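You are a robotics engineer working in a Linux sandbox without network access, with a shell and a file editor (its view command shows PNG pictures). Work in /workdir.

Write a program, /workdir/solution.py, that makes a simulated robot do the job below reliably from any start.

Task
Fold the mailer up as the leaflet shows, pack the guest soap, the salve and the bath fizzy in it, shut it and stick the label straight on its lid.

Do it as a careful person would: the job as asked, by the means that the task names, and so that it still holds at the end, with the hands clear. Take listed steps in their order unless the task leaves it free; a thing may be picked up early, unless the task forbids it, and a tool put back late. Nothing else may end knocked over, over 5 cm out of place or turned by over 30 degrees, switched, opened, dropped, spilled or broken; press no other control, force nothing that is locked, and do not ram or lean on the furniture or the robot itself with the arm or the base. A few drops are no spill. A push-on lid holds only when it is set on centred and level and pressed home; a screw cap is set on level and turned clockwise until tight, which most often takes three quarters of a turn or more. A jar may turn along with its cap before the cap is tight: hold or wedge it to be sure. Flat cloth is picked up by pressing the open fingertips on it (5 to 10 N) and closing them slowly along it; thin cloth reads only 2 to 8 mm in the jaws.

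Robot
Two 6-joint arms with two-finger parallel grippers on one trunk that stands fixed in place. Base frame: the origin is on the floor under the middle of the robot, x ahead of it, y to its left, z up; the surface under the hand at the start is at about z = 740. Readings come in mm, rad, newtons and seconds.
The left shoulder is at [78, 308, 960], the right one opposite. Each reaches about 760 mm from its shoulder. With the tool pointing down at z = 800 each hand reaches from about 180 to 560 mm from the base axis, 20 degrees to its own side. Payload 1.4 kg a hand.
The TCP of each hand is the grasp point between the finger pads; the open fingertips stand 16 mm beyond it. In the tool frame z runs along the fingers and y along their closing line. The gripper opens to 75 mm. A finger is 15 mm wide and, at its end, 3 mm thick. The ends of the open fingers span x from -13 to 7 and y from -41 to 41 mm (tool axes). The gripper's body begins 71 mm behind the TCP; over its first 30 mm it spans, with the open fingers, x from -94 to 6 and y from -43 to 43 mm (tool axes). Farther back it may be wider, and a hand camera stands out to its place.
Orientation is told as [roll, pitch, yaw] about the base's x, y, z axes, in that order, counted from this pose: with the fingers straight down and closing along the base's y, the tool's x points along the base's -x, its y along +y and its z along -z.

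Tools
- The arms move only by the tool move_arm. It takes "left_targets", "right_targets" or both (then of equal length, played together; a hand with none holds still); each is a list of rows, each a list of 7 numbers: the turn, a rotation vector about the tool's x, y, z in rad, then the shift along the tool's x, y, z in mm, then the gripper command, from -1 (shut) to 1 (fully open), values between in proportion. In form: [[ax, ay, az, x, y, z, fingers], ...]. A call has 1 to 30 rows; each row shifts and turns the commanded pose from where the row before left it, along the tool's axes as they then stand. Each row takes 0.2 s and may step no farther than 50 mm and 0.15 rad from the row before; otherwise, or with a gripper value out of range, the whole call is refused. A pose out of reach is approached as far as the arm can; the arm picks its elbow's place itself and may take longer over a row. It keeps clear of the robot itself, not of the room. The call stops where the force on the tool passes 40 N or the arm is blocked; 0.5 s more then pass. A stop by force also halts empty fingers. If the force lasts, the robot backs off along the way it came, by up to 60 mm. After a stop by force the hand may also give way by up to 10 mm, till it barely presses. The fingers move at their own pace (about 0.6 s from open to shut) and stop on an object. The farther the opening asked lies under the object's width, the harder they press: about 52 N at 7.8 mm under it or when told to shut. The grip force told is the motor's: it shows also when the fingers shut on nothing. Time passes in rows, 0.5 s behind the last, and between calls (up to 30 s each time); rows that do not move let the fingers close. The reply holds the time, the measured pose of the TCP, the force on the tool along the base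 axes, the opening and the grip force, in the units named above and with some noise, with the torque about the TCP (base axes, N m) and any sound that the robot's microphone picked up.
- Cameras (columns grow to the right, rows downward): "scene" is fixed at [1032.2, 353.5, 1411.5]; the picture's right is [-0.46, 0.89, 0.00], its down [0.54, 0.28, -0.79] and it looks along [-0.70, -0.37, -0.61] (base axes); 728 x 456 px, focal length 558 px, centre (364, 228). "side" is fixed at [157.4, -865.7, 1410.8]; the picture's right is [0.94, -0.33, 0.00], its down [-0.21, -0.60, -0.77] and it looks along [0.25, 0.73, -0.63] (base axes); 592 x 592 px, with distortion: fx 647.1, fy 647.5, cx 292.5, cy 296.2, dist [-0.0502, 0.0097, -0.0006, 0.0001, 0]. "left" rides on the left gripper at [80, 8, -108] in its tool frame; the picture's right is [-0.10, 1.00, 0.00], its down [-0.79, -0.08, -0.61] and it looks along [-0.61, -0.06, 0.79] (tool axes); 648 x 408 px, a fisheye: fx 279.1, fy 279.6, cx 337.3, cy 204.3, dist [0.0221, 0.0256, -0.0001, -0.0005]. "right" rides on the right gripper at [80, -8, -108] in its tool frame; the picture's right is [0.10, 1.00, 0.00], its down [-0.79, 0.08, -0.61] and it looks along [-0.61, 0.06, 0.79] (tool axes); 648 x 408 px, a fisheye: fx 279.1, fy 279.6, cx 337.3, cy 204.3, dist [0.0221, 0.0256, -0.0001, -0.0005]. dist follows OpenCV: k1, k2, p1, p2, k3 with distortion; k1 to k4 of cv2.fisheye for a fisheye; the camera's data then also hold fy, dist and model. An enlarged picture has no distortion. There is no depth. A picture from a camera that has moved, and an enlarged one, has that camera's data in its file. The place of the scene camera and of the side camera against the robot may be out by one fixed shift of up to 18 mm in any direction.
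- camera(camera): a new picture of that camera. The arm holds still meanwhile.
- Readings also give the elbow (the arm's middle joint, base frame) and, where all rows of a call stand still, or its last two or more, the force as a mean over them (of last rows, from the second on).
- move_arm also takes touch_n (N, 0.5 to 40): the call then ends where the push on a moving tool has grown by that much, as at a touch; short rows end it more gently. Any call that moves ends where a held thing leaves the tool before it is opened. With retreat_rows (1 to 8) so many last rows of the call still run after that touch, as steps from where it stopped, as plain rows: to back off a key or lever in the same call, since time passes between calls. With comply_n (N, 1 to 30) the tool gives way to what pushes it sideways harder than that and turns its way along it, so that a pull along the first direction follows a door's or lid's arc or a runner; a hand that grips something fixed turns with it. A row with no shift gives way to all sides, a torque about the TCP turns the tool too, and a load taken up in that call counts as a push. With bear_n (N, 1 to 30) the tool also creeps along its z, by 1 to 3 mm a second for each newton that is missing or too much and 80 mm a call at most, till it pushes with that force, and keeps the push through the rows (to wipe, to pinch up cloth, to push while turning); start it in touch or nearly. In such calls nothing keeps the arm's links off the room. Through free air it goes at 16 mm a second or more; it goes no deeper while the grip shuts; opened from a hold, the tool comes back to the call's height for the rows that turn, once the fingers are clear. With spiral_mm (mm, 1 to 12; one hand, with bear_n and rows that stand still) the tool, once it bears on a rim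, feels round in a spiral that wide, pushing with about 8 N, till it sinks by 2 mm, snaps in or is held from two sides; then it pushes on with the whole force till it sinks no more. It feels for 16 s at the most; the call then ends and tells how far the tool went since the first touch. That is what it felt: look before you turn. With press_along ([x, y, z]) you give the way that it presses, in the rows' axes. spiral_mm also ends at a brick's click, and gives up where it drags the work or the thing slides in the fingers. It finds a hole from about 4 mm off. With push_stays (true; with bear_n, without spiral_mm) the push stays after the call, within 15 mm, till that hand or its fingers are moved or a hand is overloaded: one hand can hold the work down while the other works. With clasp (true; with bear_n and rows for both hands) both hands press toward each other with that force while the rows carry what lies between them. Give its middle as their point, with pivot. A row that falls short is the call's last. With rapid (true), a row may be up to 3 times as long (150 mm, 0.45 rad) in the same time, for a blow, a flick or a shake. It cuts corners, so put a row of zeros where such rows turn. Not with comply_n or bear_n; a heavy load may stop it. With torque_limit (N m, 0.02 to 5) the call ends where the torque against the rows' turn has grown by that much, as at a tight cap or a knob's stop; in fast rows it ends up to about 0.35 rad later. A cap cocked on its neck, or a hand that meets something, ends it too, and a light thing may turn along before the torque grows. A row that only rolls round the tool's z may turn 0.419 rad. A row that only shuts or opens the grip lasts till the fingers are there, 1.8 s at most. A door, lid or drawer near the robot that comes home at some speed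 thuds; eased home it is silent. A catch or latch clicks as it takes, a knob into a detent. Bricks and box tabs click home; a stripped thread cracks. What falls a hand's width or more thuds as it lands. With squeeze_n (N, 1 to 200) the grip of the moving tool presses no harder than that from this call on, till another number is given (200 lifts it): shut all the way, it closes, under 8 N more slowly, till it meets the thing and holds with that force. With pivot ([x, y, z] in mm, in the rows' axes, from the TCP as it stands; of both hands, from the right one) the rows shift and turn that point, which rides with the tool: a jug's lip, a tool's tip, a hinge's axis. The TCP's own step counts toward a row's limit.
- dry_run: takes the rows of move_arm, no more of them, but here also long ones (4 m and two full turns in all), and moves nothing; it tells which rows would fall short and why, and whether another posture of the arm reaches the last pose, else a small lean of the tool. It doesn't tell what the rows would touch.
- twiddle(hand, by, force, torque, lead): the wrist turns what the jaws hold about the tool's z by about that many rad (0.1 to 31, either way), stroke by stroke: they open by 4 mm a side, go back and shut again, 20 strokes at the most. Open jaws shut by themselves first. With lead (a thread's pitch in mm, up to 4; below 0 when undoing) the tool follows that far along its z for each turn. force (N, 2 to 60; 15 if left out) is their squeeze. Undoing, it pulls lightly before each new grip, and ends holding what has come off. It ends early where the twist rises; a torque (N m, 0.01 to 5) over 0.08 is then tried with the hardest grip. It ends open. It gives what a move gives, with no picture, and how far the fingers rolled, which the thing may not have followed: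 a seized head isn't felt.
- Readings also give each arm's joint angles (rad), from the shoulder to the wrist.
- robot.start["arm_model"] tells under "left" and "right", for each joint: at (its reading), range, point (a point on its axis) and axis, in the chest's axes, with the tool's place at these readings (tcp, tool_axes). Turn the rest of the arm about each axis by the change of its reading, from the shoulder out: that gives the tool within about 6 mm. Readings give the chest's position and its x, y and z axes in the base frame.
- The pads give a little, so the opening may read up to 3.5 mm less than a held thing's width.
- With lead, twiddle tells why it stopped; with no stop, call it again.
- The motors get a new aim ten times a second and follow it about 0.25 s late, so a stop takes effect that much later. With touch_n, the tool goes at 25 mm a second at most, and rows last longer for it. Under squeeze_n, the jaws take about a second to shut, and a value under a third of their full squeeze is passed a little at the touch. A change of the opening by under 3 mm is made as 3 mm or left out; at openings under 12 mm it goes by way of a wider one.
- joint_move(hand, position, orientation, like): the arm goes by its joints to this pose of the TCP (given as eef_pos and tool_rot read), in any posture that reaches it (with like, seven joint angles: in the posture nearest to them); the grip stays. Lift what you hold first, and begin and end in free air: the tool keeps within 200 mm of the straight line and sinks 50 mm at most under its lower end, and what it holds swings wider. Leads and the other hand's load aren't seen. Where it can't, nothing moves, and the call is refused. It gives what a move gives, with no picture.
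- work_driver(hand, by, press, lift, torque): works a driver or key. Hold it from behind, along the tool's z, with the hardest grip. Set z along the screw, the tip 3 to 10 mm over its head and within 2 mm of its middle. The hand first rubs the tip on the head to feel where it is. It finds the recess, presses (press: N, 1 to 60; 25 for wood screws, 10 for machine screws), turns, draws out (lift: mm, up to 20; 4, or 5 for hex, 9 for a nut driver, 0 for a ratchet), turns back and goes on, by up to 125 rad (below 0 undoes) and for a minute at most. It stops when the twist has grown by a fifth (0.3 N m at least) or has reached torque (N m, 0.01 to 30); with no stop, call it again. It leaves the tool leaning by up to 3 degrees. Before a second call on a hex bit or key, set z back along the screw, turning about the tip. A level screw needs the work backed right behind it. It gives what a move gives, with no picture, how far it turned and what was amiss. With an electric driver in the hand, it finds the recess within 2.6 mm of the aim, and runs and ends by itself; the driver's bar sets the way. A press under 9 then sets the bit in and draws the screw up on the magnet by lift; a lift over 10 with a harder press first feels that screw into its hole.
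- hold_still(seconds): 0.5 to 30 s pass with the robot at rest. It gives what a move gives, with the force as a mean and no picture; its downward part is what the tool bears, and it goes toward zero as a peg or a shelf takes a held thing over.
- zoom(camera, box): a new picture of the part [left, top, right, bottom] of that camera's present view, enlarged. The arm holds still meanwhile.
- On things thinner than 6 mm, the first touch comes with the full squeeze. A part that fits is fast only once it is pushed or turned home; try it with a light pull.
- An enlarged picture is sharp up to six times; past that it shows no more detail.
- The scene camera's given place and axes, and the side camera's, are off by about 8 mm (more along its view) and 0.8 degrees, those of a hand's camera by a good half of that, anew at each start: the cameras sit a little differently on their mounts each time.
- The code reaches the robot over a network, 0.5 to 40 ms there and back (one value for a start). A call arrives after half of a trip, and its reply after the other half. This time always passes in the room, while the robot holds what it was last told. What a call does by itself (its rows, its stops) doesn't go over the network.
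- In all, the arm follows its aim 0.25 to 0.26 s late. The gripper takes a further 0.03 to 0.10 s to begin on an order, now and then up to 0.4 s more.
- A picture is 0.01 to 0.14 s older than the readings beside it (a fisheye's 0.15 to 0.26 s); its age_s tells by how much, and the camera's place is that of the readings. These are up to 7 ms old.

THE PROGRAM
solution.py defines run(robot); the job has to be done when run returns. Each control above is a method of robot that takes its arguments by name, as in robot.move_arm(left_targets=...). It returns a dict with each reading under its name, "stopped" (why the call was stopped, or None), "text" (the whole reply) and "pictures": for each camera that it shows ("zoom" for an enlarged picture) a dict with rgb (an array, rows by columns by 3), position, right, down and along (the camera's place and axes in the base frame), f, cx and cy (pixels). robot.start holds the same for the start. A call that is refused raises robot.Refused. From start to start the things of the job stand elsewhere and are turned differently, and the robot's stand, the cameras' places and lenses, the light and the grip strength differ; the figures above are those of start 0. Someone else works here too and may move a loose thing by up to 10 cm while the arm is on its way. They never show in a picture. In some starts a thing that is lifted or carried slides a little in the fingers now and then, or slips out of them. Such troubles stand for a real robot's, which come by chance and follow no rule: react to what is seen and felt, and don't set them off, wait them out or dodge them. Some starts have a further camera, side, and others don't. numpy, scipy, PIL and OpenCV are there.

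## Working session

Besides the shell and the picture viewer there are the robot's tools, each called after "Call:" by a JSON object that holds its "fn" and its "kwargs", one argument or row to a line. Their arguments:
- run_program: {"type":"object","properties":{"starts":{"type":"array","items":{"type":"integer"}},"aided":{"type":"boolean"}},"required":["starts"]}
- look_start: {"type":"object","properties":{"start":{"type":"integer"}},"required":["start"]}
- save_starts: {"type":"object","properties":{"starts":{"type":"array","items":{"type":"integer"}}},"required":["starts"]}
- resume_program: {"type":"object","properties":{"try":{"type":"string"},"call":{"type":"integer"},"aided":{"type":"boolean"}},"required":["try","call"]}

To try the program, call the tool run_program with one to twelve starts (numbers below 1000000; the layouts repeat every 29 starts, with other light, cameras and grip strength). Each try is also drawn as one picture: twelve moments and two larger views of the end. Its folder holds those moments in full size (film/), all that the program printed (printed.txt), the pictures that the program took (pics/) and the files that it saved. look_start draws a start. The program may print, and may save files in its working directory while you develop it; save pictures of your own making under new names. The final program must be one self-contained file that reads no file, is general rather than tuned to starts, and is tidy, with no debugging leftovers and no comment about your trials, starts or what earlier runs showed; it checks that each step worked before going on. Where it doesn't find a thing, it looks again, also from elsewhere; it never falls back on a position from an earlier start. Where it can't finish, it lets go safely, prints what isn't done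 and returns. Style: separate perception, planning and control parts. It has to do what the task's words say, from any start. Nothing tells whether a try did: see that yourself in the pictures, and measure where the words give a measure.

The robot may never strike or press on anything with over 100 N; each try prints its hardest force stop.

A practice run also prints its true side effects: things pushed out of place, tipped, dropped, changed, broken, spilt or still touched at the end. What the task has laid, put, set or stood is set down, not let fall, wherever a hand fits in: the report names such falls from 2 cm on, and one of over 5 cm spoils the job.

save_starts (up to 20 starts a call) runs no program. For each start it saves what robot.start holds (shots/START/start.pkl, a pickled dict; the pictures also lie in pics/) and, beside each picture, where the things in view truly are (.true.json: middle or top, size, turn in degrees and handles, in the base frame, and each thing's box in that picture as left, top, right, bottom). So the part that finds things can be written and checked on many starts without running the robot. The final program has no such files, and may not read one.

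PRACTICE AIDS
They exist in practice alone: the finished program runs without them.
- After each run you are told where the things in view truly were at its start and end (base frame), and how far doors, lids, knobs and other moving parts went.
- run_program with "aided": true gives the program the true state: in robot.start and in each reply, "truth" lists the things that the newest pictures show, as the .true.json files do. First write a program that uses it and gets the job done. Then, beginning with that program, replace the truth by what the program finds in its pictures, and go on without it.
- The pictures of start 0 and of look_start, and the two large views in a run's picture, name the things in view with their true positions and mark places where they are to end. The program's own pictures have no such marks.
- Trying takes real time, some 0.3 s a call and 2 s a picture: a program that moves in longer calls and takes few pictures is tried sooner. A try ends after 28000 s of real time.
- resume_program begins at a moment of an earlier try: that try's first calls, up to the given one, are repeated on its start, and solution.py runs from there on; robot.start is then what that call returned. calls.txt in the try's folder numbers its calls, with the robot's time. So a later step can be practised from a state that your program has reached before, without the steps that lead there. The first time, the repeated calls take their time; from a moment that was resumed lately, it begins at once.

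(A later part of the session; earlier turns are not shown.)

```bash
cd /workdir && ls exp && cat exp/e38.py exp/e42.py exp/e43.py exp/e44.py exp/e47.py
```

```text
a2.py
a3.py
a4.py
a5.py
a6.py
dev.py
e1.py
e10.py
e11.py
e12.py
e13.py
e14.py
e15.py
e16.py
e17.py
e18.py
e19.py
e2.py
e20.py
e21.py
e22.py
e23.py
e24.py
e25.py
e26.py
e27.py
e28.py
e29.py
e3.py
e30.py
e31.py
e32.py
e33.py
e34.py
e35.py
e36.py
e37.py
e38.py
e39.py
e4.py
e40.py
e41.py
e42.py
e43.py
e44.py
e45.py
e46.py
e47.py
e5.py
e6.py
e7.py
e8.py
e9.py
flat.py
frc.py
lib0.py
top.py
def run(robot):
    job=self=begin(robot); rig=job.rig
    PEEK.update(['ears','v7','lears','end'])
    G=job.box; job.set_walls(); job.observe(); job.mark('free'); checkpoint(job,'free'); job.take_front_wall('left',G); job.observe('back','front'); job.mark('stood'); checkpoint(job,'stood')
    job.fold_ears('right',142); job.observe('back'); job.mark('ears'); checkpoint(job,'ears')
    st=stand_back_wall(self.angles['back']); self.do('right',st[:2])
    for i in range(2,len(st)): self.go('right',st[i:i+1],30); job.mark(f'v{i}')
    close(job,'v','right',(95,0,45),40); checkpoint(job,'v')
    self.leave_front_wall('left'); FRESH[0]=True; job.mark('alone')
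    job.fold_ears('left',115); job.observe(); job.mark('lears'); checkpoint(job,'lears')
    w=holding_ears(56); job.do('left',[w.but(back=60),w,w.but(opening=8),holding_ears()]); job.mark('pinch')
    job.withdraw('right',(0,0,5),(30,0,50)); FRESH[0]=True; job.mark('end'); checkpoint(job,'end')
def run(robot):
    job=self=begin(robot); rig=job.rig
    PEEK.update(['c3','end'])
    w=steadying_lid(30); job.do('left',[w.but(back=55),w,steadying_lid(),steadying_lid()])
    job.go('right',[job.last['right'].but(opening=14,force=np.zeros(3)),holding_tuck(0,0,35,12,14),holding_tuck(0,0,35),holding_tuck(0,0,35)])
    job.go('right',[holding_tuck(0,t,35) for t in np.linspace(0,80,5)]); rig.wait(3)
    w=holding_tuck(0,44,35); job.go('right',[w,w.but(opening=36),w.but(back=55,opening=36)])
    st=roll_tuck(); job.do('right',st[:6]); job.mark('roof'); checkpoint(job,'roof')
    w=steadying_lid(20); job.go('left',[w,w,w.but(back=55)],120); job.mark('alone')
    r=st[5]
    sw=[r.but(pose=turn_about((0,56.5,59.3),(1,0,0),a)@r.pose,force=3*DOWN) for a in(12,28,45)]
    st=sw+[pressing_lid(60,77,34,-48,3)]+lower_lid()[5:]
    job.travel({'left':rest_pose('left')})
    for i,w in list(enumerate(st)): job.go('right',[w]); job.mark(f'c{i}')
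    rig.wait(3); job.withdraw('right',(0,0,10),(0,0,90)); job.observe(); job.mark('up'); job.rest('right'); job.observe(); job.mark('end'); checkpoint(job,'end')
def run(robot):
    job=self=begin(robot); rig=job.rig
    PEEK.update(['c4','end'])
    w=steadying_lid(20); job.go('left',[w,w,w.but(back=55)],120); job.rest('left')
    r=roll_tuck()[5]
    sw=[r.but(pose=turn_about((0,56.5,59.3),(1,0,0),a)@r.pose,force=3*DOWN) for a in(12,28,42)]
    job.go('right',sw)
    st=[pressing_lid(*a) for a in((62,72,32,-48,3),(77,72,32,-46,5),(78,74,33,-30,5),(78,76,38,-14,5),(79,78,48,0,5),(91,80,48,0,6),(91,80,48,0,20))]
    for i,w in list(enumerate(st)): job.go('right',[w]); job.mark(f'c{i}')
    rig.wait(3); job.withdraw('right',(0,0,10),(0,0,90)); job.observe(); job.mark('up'); job.rest(); job.observe(); job.mark('end'); checkpoint(job,'end')
def run(robot):
    job=self=begin(robot); rig=job.rig; box=job.box
    def tl(tag,pic=True):
        if pic: b=job.box; job.box=box; peek(job,tag,(21,0,70),100); job.box=b
        t=[t for t in rig.robot.truth if t['name']=='label']; F=box@LABEL_SPOT
        say(tag,apply(inverse(F),rig.tip('right')[:3,3]),rig.gap('right'),est(job,'right'),*[(apply(inverse(F),k['centre']),{a:b for a,b in k.items() if a not in('name','centre','box','size')}) for k in t],tbox(job))
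    lab=on_table(502,-438,-72)@pose((0,0,75)); m,take,lay=plan_label(job.room,lab,box); say(m,take,lay)
    def W(F,st): return [w.but(pose=inverse(box)@F@w.pose) for w in st]
    job.do('right',W(lab,take_label(take)),squeeze_n=200); tl('took',0)
    st=W(box@LABEL_SPOT,lay_label(lay)); job.travel({'right':box@st[0].but((0,0,30)).pose}); job.go('right',st[:2]); tl('over'); checkpoint(job,'over')
    job.go('right',st[2:],30); tl('laid')
    p=Waypoint((-21,30,61),-60,(28,0)); job.do('left',[p.but((0,0,40)),p.but((0,0,5)),p.but(force=10*DOWN)]); checkpoint(job,'pressed')
    w=st[-1].but(opening=12); job.go('right',[w,w]); tl('open',0)
    job.go('right',[w.but((0,-10,0))],20); tl('b10',0); job.go('right',[w.but((0,-20,0))],20); tl('b20',0);job.go('right',[w.but((0,-40,0))],20); tl('b40')
    job.go('right',[w.but((0,-45,40))]); job.rest('right')
    for y in(11,-11,-33):
        q=p.but((0,y-28,0)); job.go('left',[job.last['left'].but((0,0,10),force=np.zeros(3)),q.but((0,0,10)),q.but(force=8*DOWN)])
    job.withdraw('left',(0,0,50)); job.rest('left'); tl('end'); checkpoint(job,'end')
def run(robot):
    job=self=begin(robot); rig=job.rig; S5=pose((5,0,0))
    for h in HANDS: rig.command[h]=rig.command[h]@S5; rig.models[h].mount=inverse(S5)@rig.models[h].mount
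    h='left'; m=rig.models[h]; P=[m.true_pose(r@S5) for k,r,_ in job.sightings if k==h][5:8]
    for p in [blend(P[0],P[1],s) for s in np.linspace(0,1,6)]+[blend(P[1],P[2],s) for s in(.25,.5,.75,1,0)]:
        job.travel({h:p}); rig.wait(); v=rig.look(h); seen=locate_camera(v,job.box); q=joint_angles(h,rig.read(h))
        t=job.box@seen@inverse(m.camera_on(np.eye(4)))
        say((t-rig.tip(h))[:3,3],np.degrees(q).round(),np.degrees(rig.readings[h+'_joint angles']).round())
```

```bash
cd /workdir && cat exp/e39.py exp/e40.py exp/e41.py exp/e45.py; cat vw.py tmp/c3.py tmp/pl3.py rep.py py; ls runs | tail -20
```

```text
def run(robot):
    job=self=begin(robot); rig=job.rig
    PEEK.update(['done'])
    for h in HANDS:
        w=Waypoint((92,-8,61),-30,(0,-8))
        job.do(h,[w.but((0,0,30)),w.but((0,0,5))])
        for n in (6,12,18,24,30): job.go(h,[w.but(force=n*DOWN)],20); job.mark(f'n{n}')
        rig.wait(4); job.go(h,[w.but((0,0,5)),w.but((0,0,40))]); job.mark('off'); job.rest(h)
    job.observe(); job.mark('done'); checkpoint(job,'done')
def run(robot):
    job=self=begin(robot); rig=job.rig
    PEEK.update(['lean','flat','c1','c3','end'])
    w=steadying_lid(30); job.do('left',[w.but(back=55),w,steadying_lid(),steadying_lid()]); job.mark('hold')
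    job.go('right',[job.last['right'].but(opening=14,force=np.zeros(3)),holding_tuck(0,0,35,12,14),holding_tuck(0,0,35),holding_tuck(0,0,35)])
    job.go('right',[holding_tuck(0,t,35) for t in np.linspace(0,80,5)]); rig.wait(3); job.mark('lean')
    w=holding_tuck(0,44,35); job.go('right',[w,w.but(opening=36),w.but(back=55,opening=36)]); job.mark('free')
    st=roll_tuck(); job.do('right',st[:1])
    for i,w in enumerate(st[1:]): job.go('right',[w]); job.mark(f'r{i}')
    job.go('right',[w]); rig.wait(5); job.mark('flat'); checkpoint(job,'flat')
    w=steadying_lid(20); job.go('left',[w,w,w.but(back=55)]); job.rest('left'); job.observe()
    job.go('right',[holding_tuck(l,0,15,-39).but(force=5*DOWN) for l in(10,25,45)]); job.mark('fwd')
    for i,w in enumerate([pressing_lid(52,70,70),pressing_lid(63,70,70),pressing_lid(75,70,70),pressing_lid(91,70,70),pressing_lid(91,70,70,15)]): job.go('right',[w]); job.mark(f'c{i}')
    job.withdraw('right',(0,0,10),(0,0,60)); job.rest('right'); job.observe(); job.mark('end'); checkpoint(job,'end')
def run(robot):
    job=self=begin(robot); rig=job.rig
    PEEK.update(['c4','c7','end'])
    w=steadying_lid(20); job.go('left',[w,w,w.but(back=55)]); job.rest('left')
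    st=lower_lid(); job.go('right',st[:2])
    for i,w in list(enumerate(st))[2:]: job.go('right',[w]); job.mark(f'c{i}')
    rig.wait(3); job.withdraw('right',(0,0,10),(0,0,90)); job.observe(); job.mark('up'); job.rest('right'); job.observe(); job.mark('end'); checkpoint(job,'end')
def run(robot):
    job=self=begin(robot); rig=job.rig; T=dict(things(job)); raw=[]
    look=rig.look
    def lk(c,p=None):
        v=look(c,p); raw.append((c,v,rig.read(c) if c in HANDS else None)); return v
    rig.look=lk; job.survey(); del rig.look
    for c,v,r in raw:
        v.pose=rig.models[c].camera_on(rig.models[c].true_pose(r)) if c in HANDS else rig.fixed[c]@v.pose; keep(job,'survey '+c,v)
    say('true',tbox(job),{c:separation(f@job.box,job.box) for c,f in rig.fixed.items()})
    M=mailer_balls(job.box,{}); G={n:T[n] for n in GOODS}
    job.travel({'left':viewing_pose(job.room,'left',np.mean([g[:3,3] for g in G.values()],0),M),'right':viewing_pose(job.room,'right',T['label'][:3,3],M)}); rig.wait()
    for h in HANDS: keep(job,'over '+h,rig.look(h))
    job.rest(); checkpoint(job,'survey')
    job.room.furnish(T['label'],G,on_table(800,0,-90))
    for n,pit in zip(GOODS,((33,33),(0,20),(15,30))):
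        m,tip,p=plan_pick(job.room,'left',n,G,pit,M); say(n,round(m),p)
        job.travel({'left':pose((0,0,55))@tip},70); rig.wait(); keep(job,'hover '+n,rig.look('left'))
    job.rest('left')
import sys; sys.path.insert(0,'/workdir')
from lib import *
import lib,pickle,glob,time
np.set_printoptions(suppress=True, linewidth=170, precision=1)
def load(d,want=''):
    out=[]
    with open(d+'/views.pkl','rb') as f:
        while True:
            try: x=pickle.load(f)
            except EOFError: return out
            if want in x['tag']:
                v=View.__new__(View); v.__dict__.update(x); v.rgb=cv2.imdecode(x['rgb'],1).astype(np.float32); out.append(v)
def montage(ims,cols,w=480,name='/workdir/tmp/m.png'):
    ims=[cv2.resize(np.clip(i,0,255).astype(np.uint8),(w,int(i.shape[0]*w/i.shape[1])),interpolation=cv2.INTER_AREA) for i in ims]; h=max(i.shape[0] for i in ims)
    ims=[np.pad(i,((0,h-i.shape[0]),(0,0),(0,0))) for i in ims]; ims+=[ims[0]*0]*(-len(ims)%cols)
    cv2.imwrite(name,np.vstack([np.hstack(ims[i:i+cols]) for i in range(0,len(ims),cols)])[:,:,::-1])
def tr(V,name):
    for v in V:
        for t in v.truth:
            if t['name']==name: return np.array([*t['centre'][:2],t['yaw']])
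import io
class Up(pickle.Unpickler):
    def persistent_load(s,n): return getattr(lib,n)
def ck(path): return Up(io.BytesIO(pickle.load(open(path,'rb'))['blob'])).load()
L=pickle.load(open('/workdir/tmp/layouts.pkl','rb'))
def start_views(s):
    V={c:View(p) for c,p in pickle.load(open(f'/workdir/shots/{s}/start.pkl','rb'))['pictures'].items()}
    for v in V.values(): v.rgb=v.rgb*white_balance(v)
    return V
def true_room(s):
    l=L[s]; r=Room(); G={n:on_table(*p[:2],y)@pose((0,0,5)) for n,(p,y) in l['goods'].items()}
    r.furnish(l['label']@pose((0,0,75)),G,l['leaflet']); r.table_edge=apply(l['box'],mailer_points({}))[:,0].min()-10; r.goods=G; return r
from vw import *
def views(s,run='074'):
    V=load(f'runs/{run}_start{s}'); st=pickle.load(open(f'shots/{s}/start.pkl','rb'))
    T={c:white_balance(View(p)) for c,p in st['pictures'].items()}
    for v in V: v.cam='left' if 'hover' in v.tag else v.tag.split()[-1]; v.rgb=v.rgb*T[v.cam]
    return V
L=pickle.load(open('tmp/layouts.pkl','rb'))
def err(f,true,G,sym=180):
    if f is None: return None
    d=place_of(f)-place_of(G@true); d[2]=(d[2]+sym/2)%sym-sym/2; return d.round(1).tolist()[:3 if sym>1 else 2]
if __name__=='__main__':
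  ims=[]
  for s in (0,2,7,9,17,18):
    V=views(s); G=V[5].box@inverse(L[s]['box']); H=[v for v in V if v.cam in HANDS and 'survey' in v.tag]
    TG={n:on_table(*p[:2],y) for n,(p,y) in L[s]['goods'].items()}
    for tag,W in(('rest',H[:2]),('over',[v for v in V if v.tag[:4]=='over'])):
        t=time.time(); g=find_goods([v for v in W if v.cam=='left']); l=find_label([v for v in W if v.cam=='right'])
        print(s,tag,[err(g.get(n),TG[n],G,180 if 'soap' in n else 1) for n in GOODS],err(l,L[s]['label'],G),round(time.time()-t,1))
    print('  hover',[err(fit_thing([v for v in V if v.tag=='hover '+n],n,G@TG[n]@pose((5,5,5))),TG[n],G,180 if 'soap' in n else 1) for n in GOODS])
    lf=find_leaflet(H,V[5].box); print('  leaflet',place_of(lf))
    g=table_grid(2.5); acc=0; w=1e-9
    for v in H:
        p=v.pixels(g); c=sample(v.rgb,p); k=(v.shows(p)*(c[...,1]>55)/np.linalg.norm(g-v.pose[:3,3],axis=-1)**3)[...,None]*1e6; acc=acc+k*c; w=w+k
    im=np.ascontiguousarray(acc/w); P=(apply(lf,[(-210,0,0),(210,0,0)])[:,1::-1]+(750,0))/2.5; cv2.line(im,*[tuple(map(int,p)) for p in P],(255,0,0),1); ims.append(im[::-1,::-1])
  montage(ims,3,600)
from vw import *
if 'l2' not in L[0]:
    for s in L: L[s]['l2']=1; L[s]['leaflet']=on_table(*{0:(640,-225,-88),2:(675,-275,-88),7:(750,-165,-96),9:(645,-120,-78),17:(580,-165,-92),18:(780,15,-84)}.get(s,(true_room(s).table_edge+480,-100,-90)))
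    pickle.dump(L,open('tmp/layouts.pkl','wb'))
names=list(STAGES)
for s in [int(a) for a in sys.argv[1:]] or L:
    r=true_room(s); B=L[s]['box']; t=time.time(); out=f'{s:2d} e{r.table_edge:3.0f} l{L[s]["leaflet"][0,3]:.0f}'
    for i,n in enumerate(names):
        B=plan_place(r,B,n,*names[i+1:i+2+(n=="ears")]); m=room_for(r,n,B); out+=' |%4.0f%5.0f%5.0f:%3.0f#%-2d'%(*place_of(B),m.min(),m.argmin())
    print(out,round(time.time()-t))
def rep(f,*pairs):
    s=open(f).read()
    for a,b in zip(pairs[::2],pairs[1::2]):
        assert a in s,(f,a); s=s.replace(a,b)
    open(f,'w').write(s)
def cut(f,a,b,new):
    s=open(f).read(); i=s.index(a); j=s.index(b,i+1) if b else len(s); open(f,'w').write(s[:i]+new+s[j:])
#!/bin/bash
cd /workdir; cat src/*.py > lib.py; PYTHONPATH=$PYTHONPATH:/workdir:/workdir/tmp OMP_NUM_THREADS=1 python "$@"
062_start3
063_start3
064_start3
065_start3
066_start3
067_start3
068_start3
069_start3
070_start3
071_start3
072_start3
073_start3
074_start0
074_start17
074_start18
074_start2
074_start7
074_start9
075_start0
076_start17
```

```bash
cd /workdir && for r in 062 063 065 066 067; do echo == $r; cut -c1-200 runs/${r}_start3/log.txt; done; sed -n '/^def run/,$p' runs/065_start3/solution.py; sed -n '/^def run/,$p' runs/066_start3/solution.py; sed -n '/^def run/,$p' runs/067_start3/solution.py
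```

```text
== 062
swing (116, -7, 22) t171 #115 L[-76.  -82.4  32.5] F[-0.  0. -1.] g6.7 R[108.3   8.3 107.9] F[ 3.  6. -2.] g2.0 | rf=-6 front=49 lo=2 | box [382.  -5. 746. -91.   3.]
front set t182 #118 L[-68.1 -45.   41. ] F[ 0. -2.  3.] g2.5 R[148.7  90.4 132.9] F[-3. -7. -0.] g50.4 | front=100 rf=7 lo=1 back=60 | box [389. -11. 745. -90.   3.]
observe [378. -12. 741. -91.   0.] {}
free t186 #121 L[-62.6 -91.2  72.8] F[ 3.  3. -3.] g44.0 R[155.9 100.2 132.9] F[-1. -7.  0.] g50.4 | rf=7 front=56 lo=1 | box [378. -12. 741. -91.   0.]
CHECKPOINT free call 122
observe [378. -12. 741. -91.   0.] {'front': 56.5}
pinched t190 #125 L[-58.  -72.   35.2] F[-4. -5.  7.] g2.5 R[155.9 100.1 132.9] F[-3. -7.  0.] g50.4 | rf=7 front=66 | box [379. -17. 742. -91.   0.]
stood t192 #126 L[-56.6 -47.5  44.7] F[-2. -4.  3.] g2.5 R[155.9 100.1 132.9] F[-3. -7.  0.] g50.4 | rf=7 front=96 back=58 | box [381. -17. 744. -91.   2.]
observe [387. -24. 741. -90.   0.] {'back': 57.9, 'front': 89.2}
stood t194 #129 L[-61.1 -58.5  39.5] F[-2.  3.  8.] g2.5 R[145.7  88.4 132.9] F[-2. -7.  2.] g50.4 | rf=7 front=89 back=58 | box [387. -24. 741. -90.   0.]
CHECKPOINT stood call 130
observe [387. -24. 741. -90.   0.] {'front': 89.2}
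ear t208 #134 L[-60.8 -58.1  39.5] F[-2.  1.  7.] g2.5 R[ 69.1 -31.1  28.7] F[ 1. -1.  1.] g0.0 | rfe=150 front=89 back=58 | box [388. -24. 741. -90.   0.]
observe [388. -24. 741. -90.   0.] {'back': 57.9}
ear t227 #139 L[-60.6 -59.1  39.5] F[-0.  0.  7.] g2.5 R[68.1 52.5 40.9] F[2. 0. 2.] g0.0 | rbe=136 rfe=88 front=89 back=52 rf=7 | box [387. -25. 741. -90.   0.]
observe [387. -25. 741. -90.   0.] {'back': 50.0}
ears t231 #141 L[-61.6 -58.1  39.5] F[-2.  0.  8.] g2.5 R[166.7  35.5 137. ] F[-1.  0. -4.] g0.0 | front=89 rf=7 rbe=79 | box [387. -25. 741. -90.   0.]
CHECKPOINT ears call 143
v2 t240 #146 L[-61.6 -58.1  39.4] F[-1. -0.  6.] g2.5 R[74.4 34.9 61.4] F[-1. -6.  6.] g24.1 | rbe=80 front=89 rfe=88 rf=7 back=52 | box [387. -25. 741. -90.   0.]
v3 t240 #147 L[-61.6 -58.1  39.4] F[-2. -1.  7.] g2.5 R[73.8 25.5 59.8] F[1. 3. 2.] g24.1 | rbe=80 rfe=88 front=89 rf=7 back=61 | box [387. -25. 741. -90.   0.]
v4 t241 #148 L[-61.6 -58.1  39.4] F[-1. -0.  7.] g2.5 R[74.  13.5 55.2] F[1. 1. 1.] g24.1 | rbe=80 rfe=88 front=89 rf=7 back=73 | box [387. -25. 741. -90.   0.]
v5 t242 #149 L[-61.6 -58.1  39.5] F[-1. -0.  6.] g2.5 R[75.6  3.5 48.3] F[0. 2. 3.] g24.1 | rbe=80 rfe=88 front=89 rf=7 back=84 | box [387. -25. 741. -90.   0.]
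v6 t243 #150 L[-61.6 -58.   39.6] F[-1.  1.  7.] g2.5 R[74.2  0.6 46. ] F[-0.  3.  7.] g24.1 | rfe=90 rbe=81 front=89 rf=7 back=87 | box [387. -25. 741. -90.   0.]
v7 t244 #151 L[-61.6 -57.7  39.5] F[-1. -1.  5.] g2.5 R[74.5  0.3 44.6] F[-1. -2. 14.] g23.8 | rfe=90 rbe=81 front=89 rf=7 back=87 | box [387. -25. 741. -90.   0.]
CHECKPOINT v call 154
alone t247 #156 L[-85.1 -61.4  70.1] F[ 2.  6. -2.] g44.0 R[74.5  0.3 44.7] F[ 0. -4. 13.] g23.5 | rfe=90 rbe=81 rf=7 front=89 back=87 | box [387. -25. 741. -90.   0.]
observe [387. -25. 741. -90.   0.] {'front': 89.4}
ear t260 #160 L[-83.4 -20.8  30.3] F[-4. -4.  1.] g0.0 R[74.5  0.4 44.6] F[ 0. -2. 15.] g23.5 | lfe=122 rfe=89 rbe=81 rf=7 front=90 | box [388. -24. 741. -91.   0.]
observe [388. -24. 741. -91.   0.] {'back': 86.9}
ear t278 #165 L[-81.7  22.4  34.9] F[-2. -3.  4.] g0.0 R[75.5  0.5 44.6] F[ 1. -1. 14.] g23.5 | lbe=114 rfe=89 rbe=80 lfe=71 rf=7 | box [387. -24. 741. -90.   0.]
observe [387. -24. 741. -90.   0.] {}
lears t281 #167 L[-174.6   29.4  130.3] F[ 1. -1. -4.] g0.0 R[75.5  0.2 44.6] F[ 0. -2. 14.] g23.5 | rfe=89 rbe=80 rf=7 front=90 back=87 lid=-1 | box [387. -24. 741. -90.   0.]
CHECKPOINT lears call 169
pinch t288 #171 L[-95.5   8.8   9. ] F[3. 3. 0.] g2.2 R[75.4  0.3 44.6] F[ 0. -3. 12.] g23.8 | lfe=89 lbe=89 rfe=89 rbe=80 rf=7 | box [387. -24. 741. -90.   0.]
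end t290 #173 L[-95.6   8.8   9. ] F[2. 1. 2.] g2.2 R[103.7  -0.   97. ] F[-1.  1. -2.] g24.1 | lfe=89 lbe=89 rf=7 rfe=87 rbe=79 front=90 | box [387. -24. 741. -90.   0.]
CHECKPOINT end call 175
== 063
observe [387. -24. 741. -90.   0.] {}
rolled up t296 #179 L[-96.6  10.2   9.8] F[ 3.  3. -0.] g2.2 R[211.8   1.3  67.9] F[-1. -4.  1.] g39.5 | lfe=89 lo=8 lbe=89 front=90 back=87 | box [389. -23. 756. -90.   8.]
pinch t300 #182 L[-93.6   8.6   9.2] F[-3. -3.  1.] g2.2 R[180.4   0.9  45.9] F[1. 4. 1.] g2.0 | ri=22 lfe=89 lo=1 lbe=89 rt=18 ro=13 rfe=87 rbe=79 | box [389. -25. 743. -90.   1.]
raised t310 #185 L[-94.   13.7  12. ] F[-2. -3.  6.] g2.2 R[ 88.2  -2.1 100.9] F[ 6. -0.  0.] g2.2 | ri=5 lfe=92 lbe=92 lo=1 rt=5 rf=7 ro=90 rfe=90 rbe=90 | box [391. -23. 745. -91.   3.]
left t312 #187 L[-93.3   8.8   9.8] F[-1. -1.  2.] g2.2 R[153.4  -6.8 118.5] F[-1. -1. -4.] g20.2 | lfe=89 lo=1 lbe=89 ri=8 rt=6 rf=7 front=90 back=87 | box [390. -26. 743. -89.   1.]
CHECKPOINT raised call 188
observe [390. -26. 743. -89.   1.] {}
   [194] stopped in row 1 (right hand): the held thing left the tool; the commanded pose is now the measured one
   [195] stopped in row 2 (right hand): the held thing left the tool; the commanded pose is now the measured one
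   [197] heard: click, click
rolled t327 #197 L[-96.1   8.5   9.6] F[-2. -1. -0.] g2.2 R[ 92.6 -16.1  19.4] F[-0.  1.  3.] g9.8 | rfe=90 ri=100 ro=90 lfe=89 rt=80 lbe=89 lo=1 rbe=90 | box [389. -25. 742. -90.   0.]
done t329 #199 L[-96.1   8.5   9.6] F[-2. -2. -0.] g2.2 R[ 94.9 -48.3 109.4] F[-0.  2. -3.] g44.8 | lfe=89 lbe=89 lo=1 rt=80 rfe=90 ri=99 ro=90 front=89 | box [389. -25. 742. -90.   0.]
CHECKPOINT done call 201
== 065
observe [389. -22. 743. -89.   1.] {}
rolled t366 #221 L[-91.8 -13.9  27.4] F[-1. -1.  0.] g10.6 R[ 97.2 -14.7  20. ] F[-1.  0.  5.] g8.4 | rfe=90 lfe=90 ri=104 ro=90 li=108 lo=90 lt=69 rt=76 lbe=90 rbe=90 | box [388. -24. 742. -89.   0.]
CHECKPOINT closed call 222
s0 t368 #223 L[-92.  -14.6  27.3] F[-2. -3.  3.] g9.0 R[ 97.1 -14.7  20. ] F[0. 1. 5.] g8.4 | rfe=90 lfe=90 ri=104 ro=90 li=110 lo=90 lt=70 rt=76 lbe=90 rbe=90 | box [388. -24. 741. -89.   0.]
s1 t369 #224 L[-91.7 -15.7  26.3] F[ 1.  1. 12.] g9.0 R[ 97.1 -14.7  20. ] F[0. 1. 6.] g8.4 | rfe=90 lfe=90 ri=104 ro=90 li=110 lo=90 lt=70 rt=76 lbe=90 rbe=90 | box [388. -24. 741. -89.   0.]
s2 t371 #225 L[-92.6 -15.8  22.9] F[-2. -2. 14.] g9.2 R[ 97.1 -14.6  20. ] F[ 1. -1.  7.] g8.4 | rfe=90 lfe=90 li=105 ri=104 lo=90 ro=90 lt=75 rt=76 lbe=90 rbe=90 | box [388. -24. 741. -89.   0.]
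s3 t372 #226 L[-93.2 -17.3  19. ] F[ 1.  1. 15.] g9.2 R[ 97.  -14.6  20. ] F[-0.  0.  7.] g8.4 | rfe=90 lfe=90 li=105 lo=90 ri=104 ro=90 lt=75 rt=76 lbe=90 rbe=90 | box [388. -24. 741. -89.   0.]
s4 t373 #227 L[-92.2 -17.7  17.7] F[ 2.  5. 10.] g9.2 R[ 97.1 -14.6  20. ] F[ 0. -0.  7.] g8.4 | rfe=90 lfe=90 li=105 lo=90 ri=104 ro=90 rt=76 lt=76 lbe=90 rbe=90 | box [388. -24. 741. -89.   0.]
s5 t374 #228 L[-94.  -17.8  16.9] F[-2. -2.  8.] g9.2 R[ 97.1 -14.6  20. ] F[ 0. -1.  5.] g8.4 | rfe=90 lfe=90 li=105 lo=90 ri=104 ro=90 rt=76 lt=76 lbe=90 rbe=90 | box [388. -24. 741. -89.   0.]
s6 t376 #229 L[-93.7 -18.1  23.1] F[ 4.  4. -0.] g9.2 R[ 95.5 -14.7  20.1] F[1. 0. 4.] g8.4 | rfe=90 lfe=90 li=105 lo=90 ri=104 ro=90 rt=77 lt=75 lbe=90 rbe=90 | box [386. -21. 743. -88.   1.]
l t378 #230 L[-93.  -48.7 112.2] F[-1. -0. -2.] g45.1 R[ 95.5 -14.6  20.1] F[-1.  0.  7.] g8.4 | rfe=90 ri=104 ro=90 rt=76 rbe=90 lt=74 lfe=90 front=83 li=105 lo=90 | box [386. -21. 742. -88.   0.]
s0 t379 #231 L[-93.  -48.7 112.3] F[-0. -0. -3.] g45.1 R[ 93.1 -16.8  20.8] F[ 4. -3.  0.] g9.0 | rfe=90 ri=104 ro=90 rt=76 rbe=90 lt=74 lfe=90 front=83 li=105 lo=90 | box [385. -21. 742. -89.   0.]
s1 t380 #232 L[-93.  -48.7 112.3] F[-1. -1. -3.] g45.1 R[ 93.6 -18.3  18.4] F[-1.  0. 16.] g9.0 | rfe=90 ri=102 ro=90 rt=78 rbe=90 lt=74 lfe=90 front=83 li=105 lo=90 | box [385. -21. 741. -89.   0.]
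s2 t382 #233 L[-93.  -48.7 112.3] F[ 0.  1. -2.] g45.1 R[ 95.2 -20.9  11.6] F[-1.  1. 14.] g9.2 | rfe=90 ro=90 ri=101 rt=80 rbe=90 lt=74 lfe=90 front=83 li=105 lo=90 | box [385. -21. 741. -89.   0.]
s3 t383 #234 L[-93.  -48.7 112.3] F[-1. -0. -3.] g45.1 R[ 94.5 -21.4  10.5] F[-3.  5.  5.] g9.2 | rfe=90 ro=90 ri=100 rt=80 rbe=90 lt=74 lfe=90 front=83 li=105 lo=90 | box [384. -21. 742. -89.   0.]
s4 t384 #235 L[-93.  -48.7 112.3] F[-0.  1. -3.] g45.1 R[ 96.5 -23.2   9.4] F[ 1. -2.  9.] g9.2 | rfe=90 ro=90 ri=100 rt=80 rbe=90 lt=74 lfe=90 front=83 li=105 lo=90 | box [383. -22. 741. -89.   0.]
s5 t386 #236 L[-92.9 -48.7 112.3] F[-1. -0. -3.] g45.1 R[ 94.8 -21.   18.6] F[-2.  4. -0.] g9.2 | rfe=90 ro=90 ri=101 rt=79 rbe=90 lt=74 lfe=90 front=83 li=105 lo=90 | box [383. -23. 748. -89.   2.]
observe [381. -25. 741. -89.   0.] {}
done t391 #239 L[-335.8  -83.2  220.9] F[-0. -1. -0.] g0.0 R[282.9 -96.4 219.1] F[ 1. -1. -2.] g0.0 | rf=7 rt=78 rfe=90 ro=90 ri=101 rbe=89 lt=74 lfe=90 lo=90 | box [381. -25. 741. -89.   0.]
CHECKPOINT done call 241
== 066
n6 t398 #245 L[-91.3  -8.2  61.7] F[-2. -2.  4.] g0.0 R[282.7 -96.2 219.4] F[1. 2. 1.] g0.0 | lt=74 li=104 lo=90 lfe=90 lbe=90 front=83 back=83 | box [381. -25. 741. -89.   0.]
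n12 t399 #246 L[-91.9  -8.2  60.5] F[ 2.  1. 11.] g0.0 R[282.7 -96.2 219.4] F[0. 2. 1.] g0.0 | lt=78 li=101 lo=90 lfe=90 lbe=90 front=83 back=83 | box [381. -25. 741. -89.   0.]
   [247] heard: click, click
n18 t400 #247 L[-92.2  -8.3  59.1] F[-1. -2. 16.] g0.0 R[282.7 -96.2 219.4] F[1. 2. 0.] g0.0 | lt=80 li=99 lo=90 lfe=89 lbe=89 front=83 back=83 | box [381. -25. 741. -89.   0.]
n24 t401 #248 L[-91.8  -9.   58.4] F[-0.  1. 22.] g0.0 R[282.7 -96.2 219.4] F[ 1.  1. -0.] g0.0 | lt=85 li=96 lo=90 lfe=90 lbe=90 front=86 back=86 | box [381. -25. 742. -89.   0.]
n30 t402 #249 L[-93.5 -10.5  56.4] F[ 0. -1. 26.] g0.0 R[282.7 -96.2 219.4] F[0. 2. 1.] g0.0 | lt=85 li=95 lo=90 lfe=90 lbe=90 front=86 back=86 | box [381. -25. 742. -89.   0.]
off t408 #251 L[-91.   -5.7 101. ] F[-1. -1. -2.] g0.0 R[282.7 -96.2 219.4] F[1. 3. 1.] g0.0 | lt=85 li=94 lo=90 lfe=90 lbe=90 front=86 back=86 | box [381. -25. 741. -89.   0.]
   [255] heard: click, click
n6 t418 #255 L[-336.5  -83.1  220.6] F[ 1.  1. -2.] g0.0 R[ 92.  -10.8  60.7] F[-0. -0.  6.] g0.0 | rt=81 ri=98 ro=90 rfe=90 rbe=90 rf=7 front=89 back=89 | box [381. -25. 741. -89.   0.]
n12 t418 #256 L[-336.5  -83.1  220.6] F[ 1.  1. -2.] g0.0 R[ 92.2 -11.2  59.4] F[ 2. -4. 12.] g0.0 | rt=83 ri=97 ro=90 rfe=90 rbe=90 rf=7 front=89 back=89 | box [381. -25. 741. -89.   0.]
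n18 t419 #257 L[-336.5  -83.1  220.6] F[-0.  1. -2.] g0.0 R[ 91.8 -11.8  58.6] F[-1.  1. 17.] g0.0 | rt=85 ri=94 ro=90 rfe=90 rbe=90 rf=7 front=89 back=89 | box [381. -25. 742. -89.   0.]
n24 t420 #258 L[-336.5  -83.1  220.6] F[ 1. -1. -2.] g0.0 R[ 93.2 -12.9  57.5] F[-1.  1. 23.] g0.0 | rt=86 ri=93 ro=90 rfe=90 rbe=90 rf=7 front=89 back=89 | box [381. -25. 742. -89.   0.]
n30 t421 #259 L[-336.5  -83.1  220.6] F[-0.  0. -2.] g0.0 R[ 94.6 -14.1  55.9] F[ 0. -2. 27.] g0.0 | rt=86 ri=93 ro=90 rfe=90 rbe=90 rf=7 front=89 back=89 | box [381. -25. 742. -89.   0.]
off t428 #261 L[-336.5  -83.1  220.6] F[ 0.  0. -2.] g0.0 R[92.5 -8.1 99.2] F[-1.  1. -3.] g0.0 | rt=86 rf=7 ri=93 ro=90 rfe=90 rbe=90 front=89 back=89 | box [381. -25. 741. -89.   0.]
observe [381. -25. 741. -89.   0.] {}
done t431 #263 L[-336.5  -83.1  220.6] F[-1. -1. -2.] g0.0 R[280.9 -95.7 219.1] F[-0. -0. -2.] g0.0 | rf=7 rt=86 rfe=90 ro=90 ri=93 rbe=90 lt=85 lfe=90 | box [381. -25. 741. -89.   0.]
CHECKPOINT done call 265
== 067
flap t454 #273 L[-24.6  61.1 156.8] F[-2. -1.  5.] g2.2 R[ 56.2  46.6 126. ] F[ 3. -7.  2.] g0.0 | rf=158 lid=1 rt=86 rbe=90 ri=93 ro=90 rfe=90 back=89 | box [382. -24. 743. -89.   1.]
off t458 #275 L[-24.6  61.  156.8] F[-3. -1.  5.] g2.2 R[149.5   8.5 219.1] F[-2. -2. -4.] g0.0 | lid=1 rf=92 lt=85 back=89 lbe=90 li=94 lo=90 lfe=90 | box [382. -24. 743. -89.   1.]
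observe [382. -24. 741. -89.   0.] {}
flap t485 #283 L[-55.5  51.7 128.6] F[-3. -6.  2.] g0.0 R[ 24.4  61.1 156.9] F[-2.  3.  8.] g2.2 | lf=168 lid=2 rf=92 lt=85 lbe=90 li=94 lo=90 back=90 lfe=90 | box [384. -23. 744. -89.   2.]
off t489 #285 L[-146.6   10.6  221. ] F[ 1.  1. -4.] g0.0 R[ 24.3  61.  156.9] F[-1.  3.  8.] g2.2 | lid=2 rf=92 lf=98 rt=86 back=90 rbe=90 ri=93 ro=90 rfe=90 | box [384. -23. 744. -89.   2.]
observe [384. -23. 743. -89.   2.] {}
CHECKPOINT flaps call 288
lean t504 #291 L[-332.   -86.8  222.2] F[ 1.  0. -1.] g0.0 R[ 23.5  94.9 159.9] F[ 1. -1.  6.] g2.0 | tuck=97 lid=5 rf=92 rt=86 lf=98 back=90 ri=93 rbe=90 ro=90 rfe=90 | box [385. -25. 761. -88.  21.]
fwd t507 #293 L[-331.9  -86.8  222.2] F[ 2.  0. -1.] g0.0 R[ 24.7  10.6 167.1] F[-1.  3.  1.] g2.0 | tuck=62 lid=12 rf=92 rt=86 lf=98 ri=93 back=91 ro=90 rbe=90 rfe=90 | box [373. -24. 741. -88.   0.]
observe [372. -23. 741. -88.   0.] {}
free t510 #295 L[-333.   -69.   222.2] F[ 1.  0. -0.] g0.0 R[ 48.    0.8 189.7] F[-2.  4. -3.] g24.1 | tuck=56 rf=92 lid=1 rt=86 ri=93 ro=90 lf=98 rfe=90 rbe=90 front=89 | box [372. -23. 741. -88.   0
CHECKPOINT free call 297
def run(robot):
    job=self=begin(robot); rig=job.rig
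    PEEK.update(['done'])
    job.observe(); job.roll_side('left'); checkpoint(job,'closed')
    for i,w in enumerate([holding_side(),holding_side(8),holding_side(16),holding_side(24),holding_side(24,-5),holding_side(24,3),holding_side()]):
        job.go('left',[w],20,squeeze_n=12); job.mark(f's{i}')
    job.let_go('left'); job.mark('l')
    for i,w in enumerate([holding_side(),holding_side(16),holding_side(30),holding_side(30,-5),holding_side(30,3),holding_side()]):
        job.go('right',[w.but((0,0,-4))],20,squeeze_n=12); job.mark(f's{i}')
    job.let_go('right'); job.rest(); job.observe(); job.mark('done'); checkpoint(job,'done')
def run(robot):
    job=self=begin(robot); rig=job.rig
    PEEK.update(['done'])
    for h in HANDS:
        w=Waypoint((92,-8,61),-30,(0,-8))
        job.do(h,[w.but((0,0,30)),w.but((0,0,5))])
        for n in (6,12,18,24,30): job.go(h,[w.but(force=n*DOWN)],20); job.mark(f'n{n}')
        rig.wait(4); job.go(h,[w.but((0,0,5)),w.but((0,0,40))]); job.mark('off'); job.rest(h)
    job.observe(); job.mark('done'); checkpoint(job,'done')
def run(robot):
    job=self=begin(robot); rig=job.rig
    PEEK.update(['flap','lean','free'])
    job.go('left',[job.here('left')],squeeze_n=200); job.go('right',[job.here('right')],squeeze_n=200)
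    job.fold_flap('right',160); c=holding_tuck(0,0,22,-12,40); job.go('left',[c,c,c.but(back=75)],100); job.rest('left'); job.observe()
    job.fold_flap('left',160); job.rest('left'); job.observe(); checkpoint(job,'flaps')
    job.go('right',[c.but(opening=14),holding_tuck(0,0,30,12,14),holding_tuck(0,0,30),holding_tuck(0,0,30)])
    job.go('right',[holding_tuck(l,t,30).but(force=7*DOWN) for l,t in np.linspace((0,0),(-27,108),7)]); rig.wait(5); job.mark('lean')
    job.go('right',[holding_tuck(l,t,30).but(force=4*DOWN) for l,t in np.linspace((-27,108),(20,55),7)]); job.mark('fwd')
    w=holding_tuck(10,58,30); job.go('right',[w,w.but(opening=24),w.but(back=50,opening=24)]); job.observe(); job.mark('free'); checkpoint(job,'free')
```

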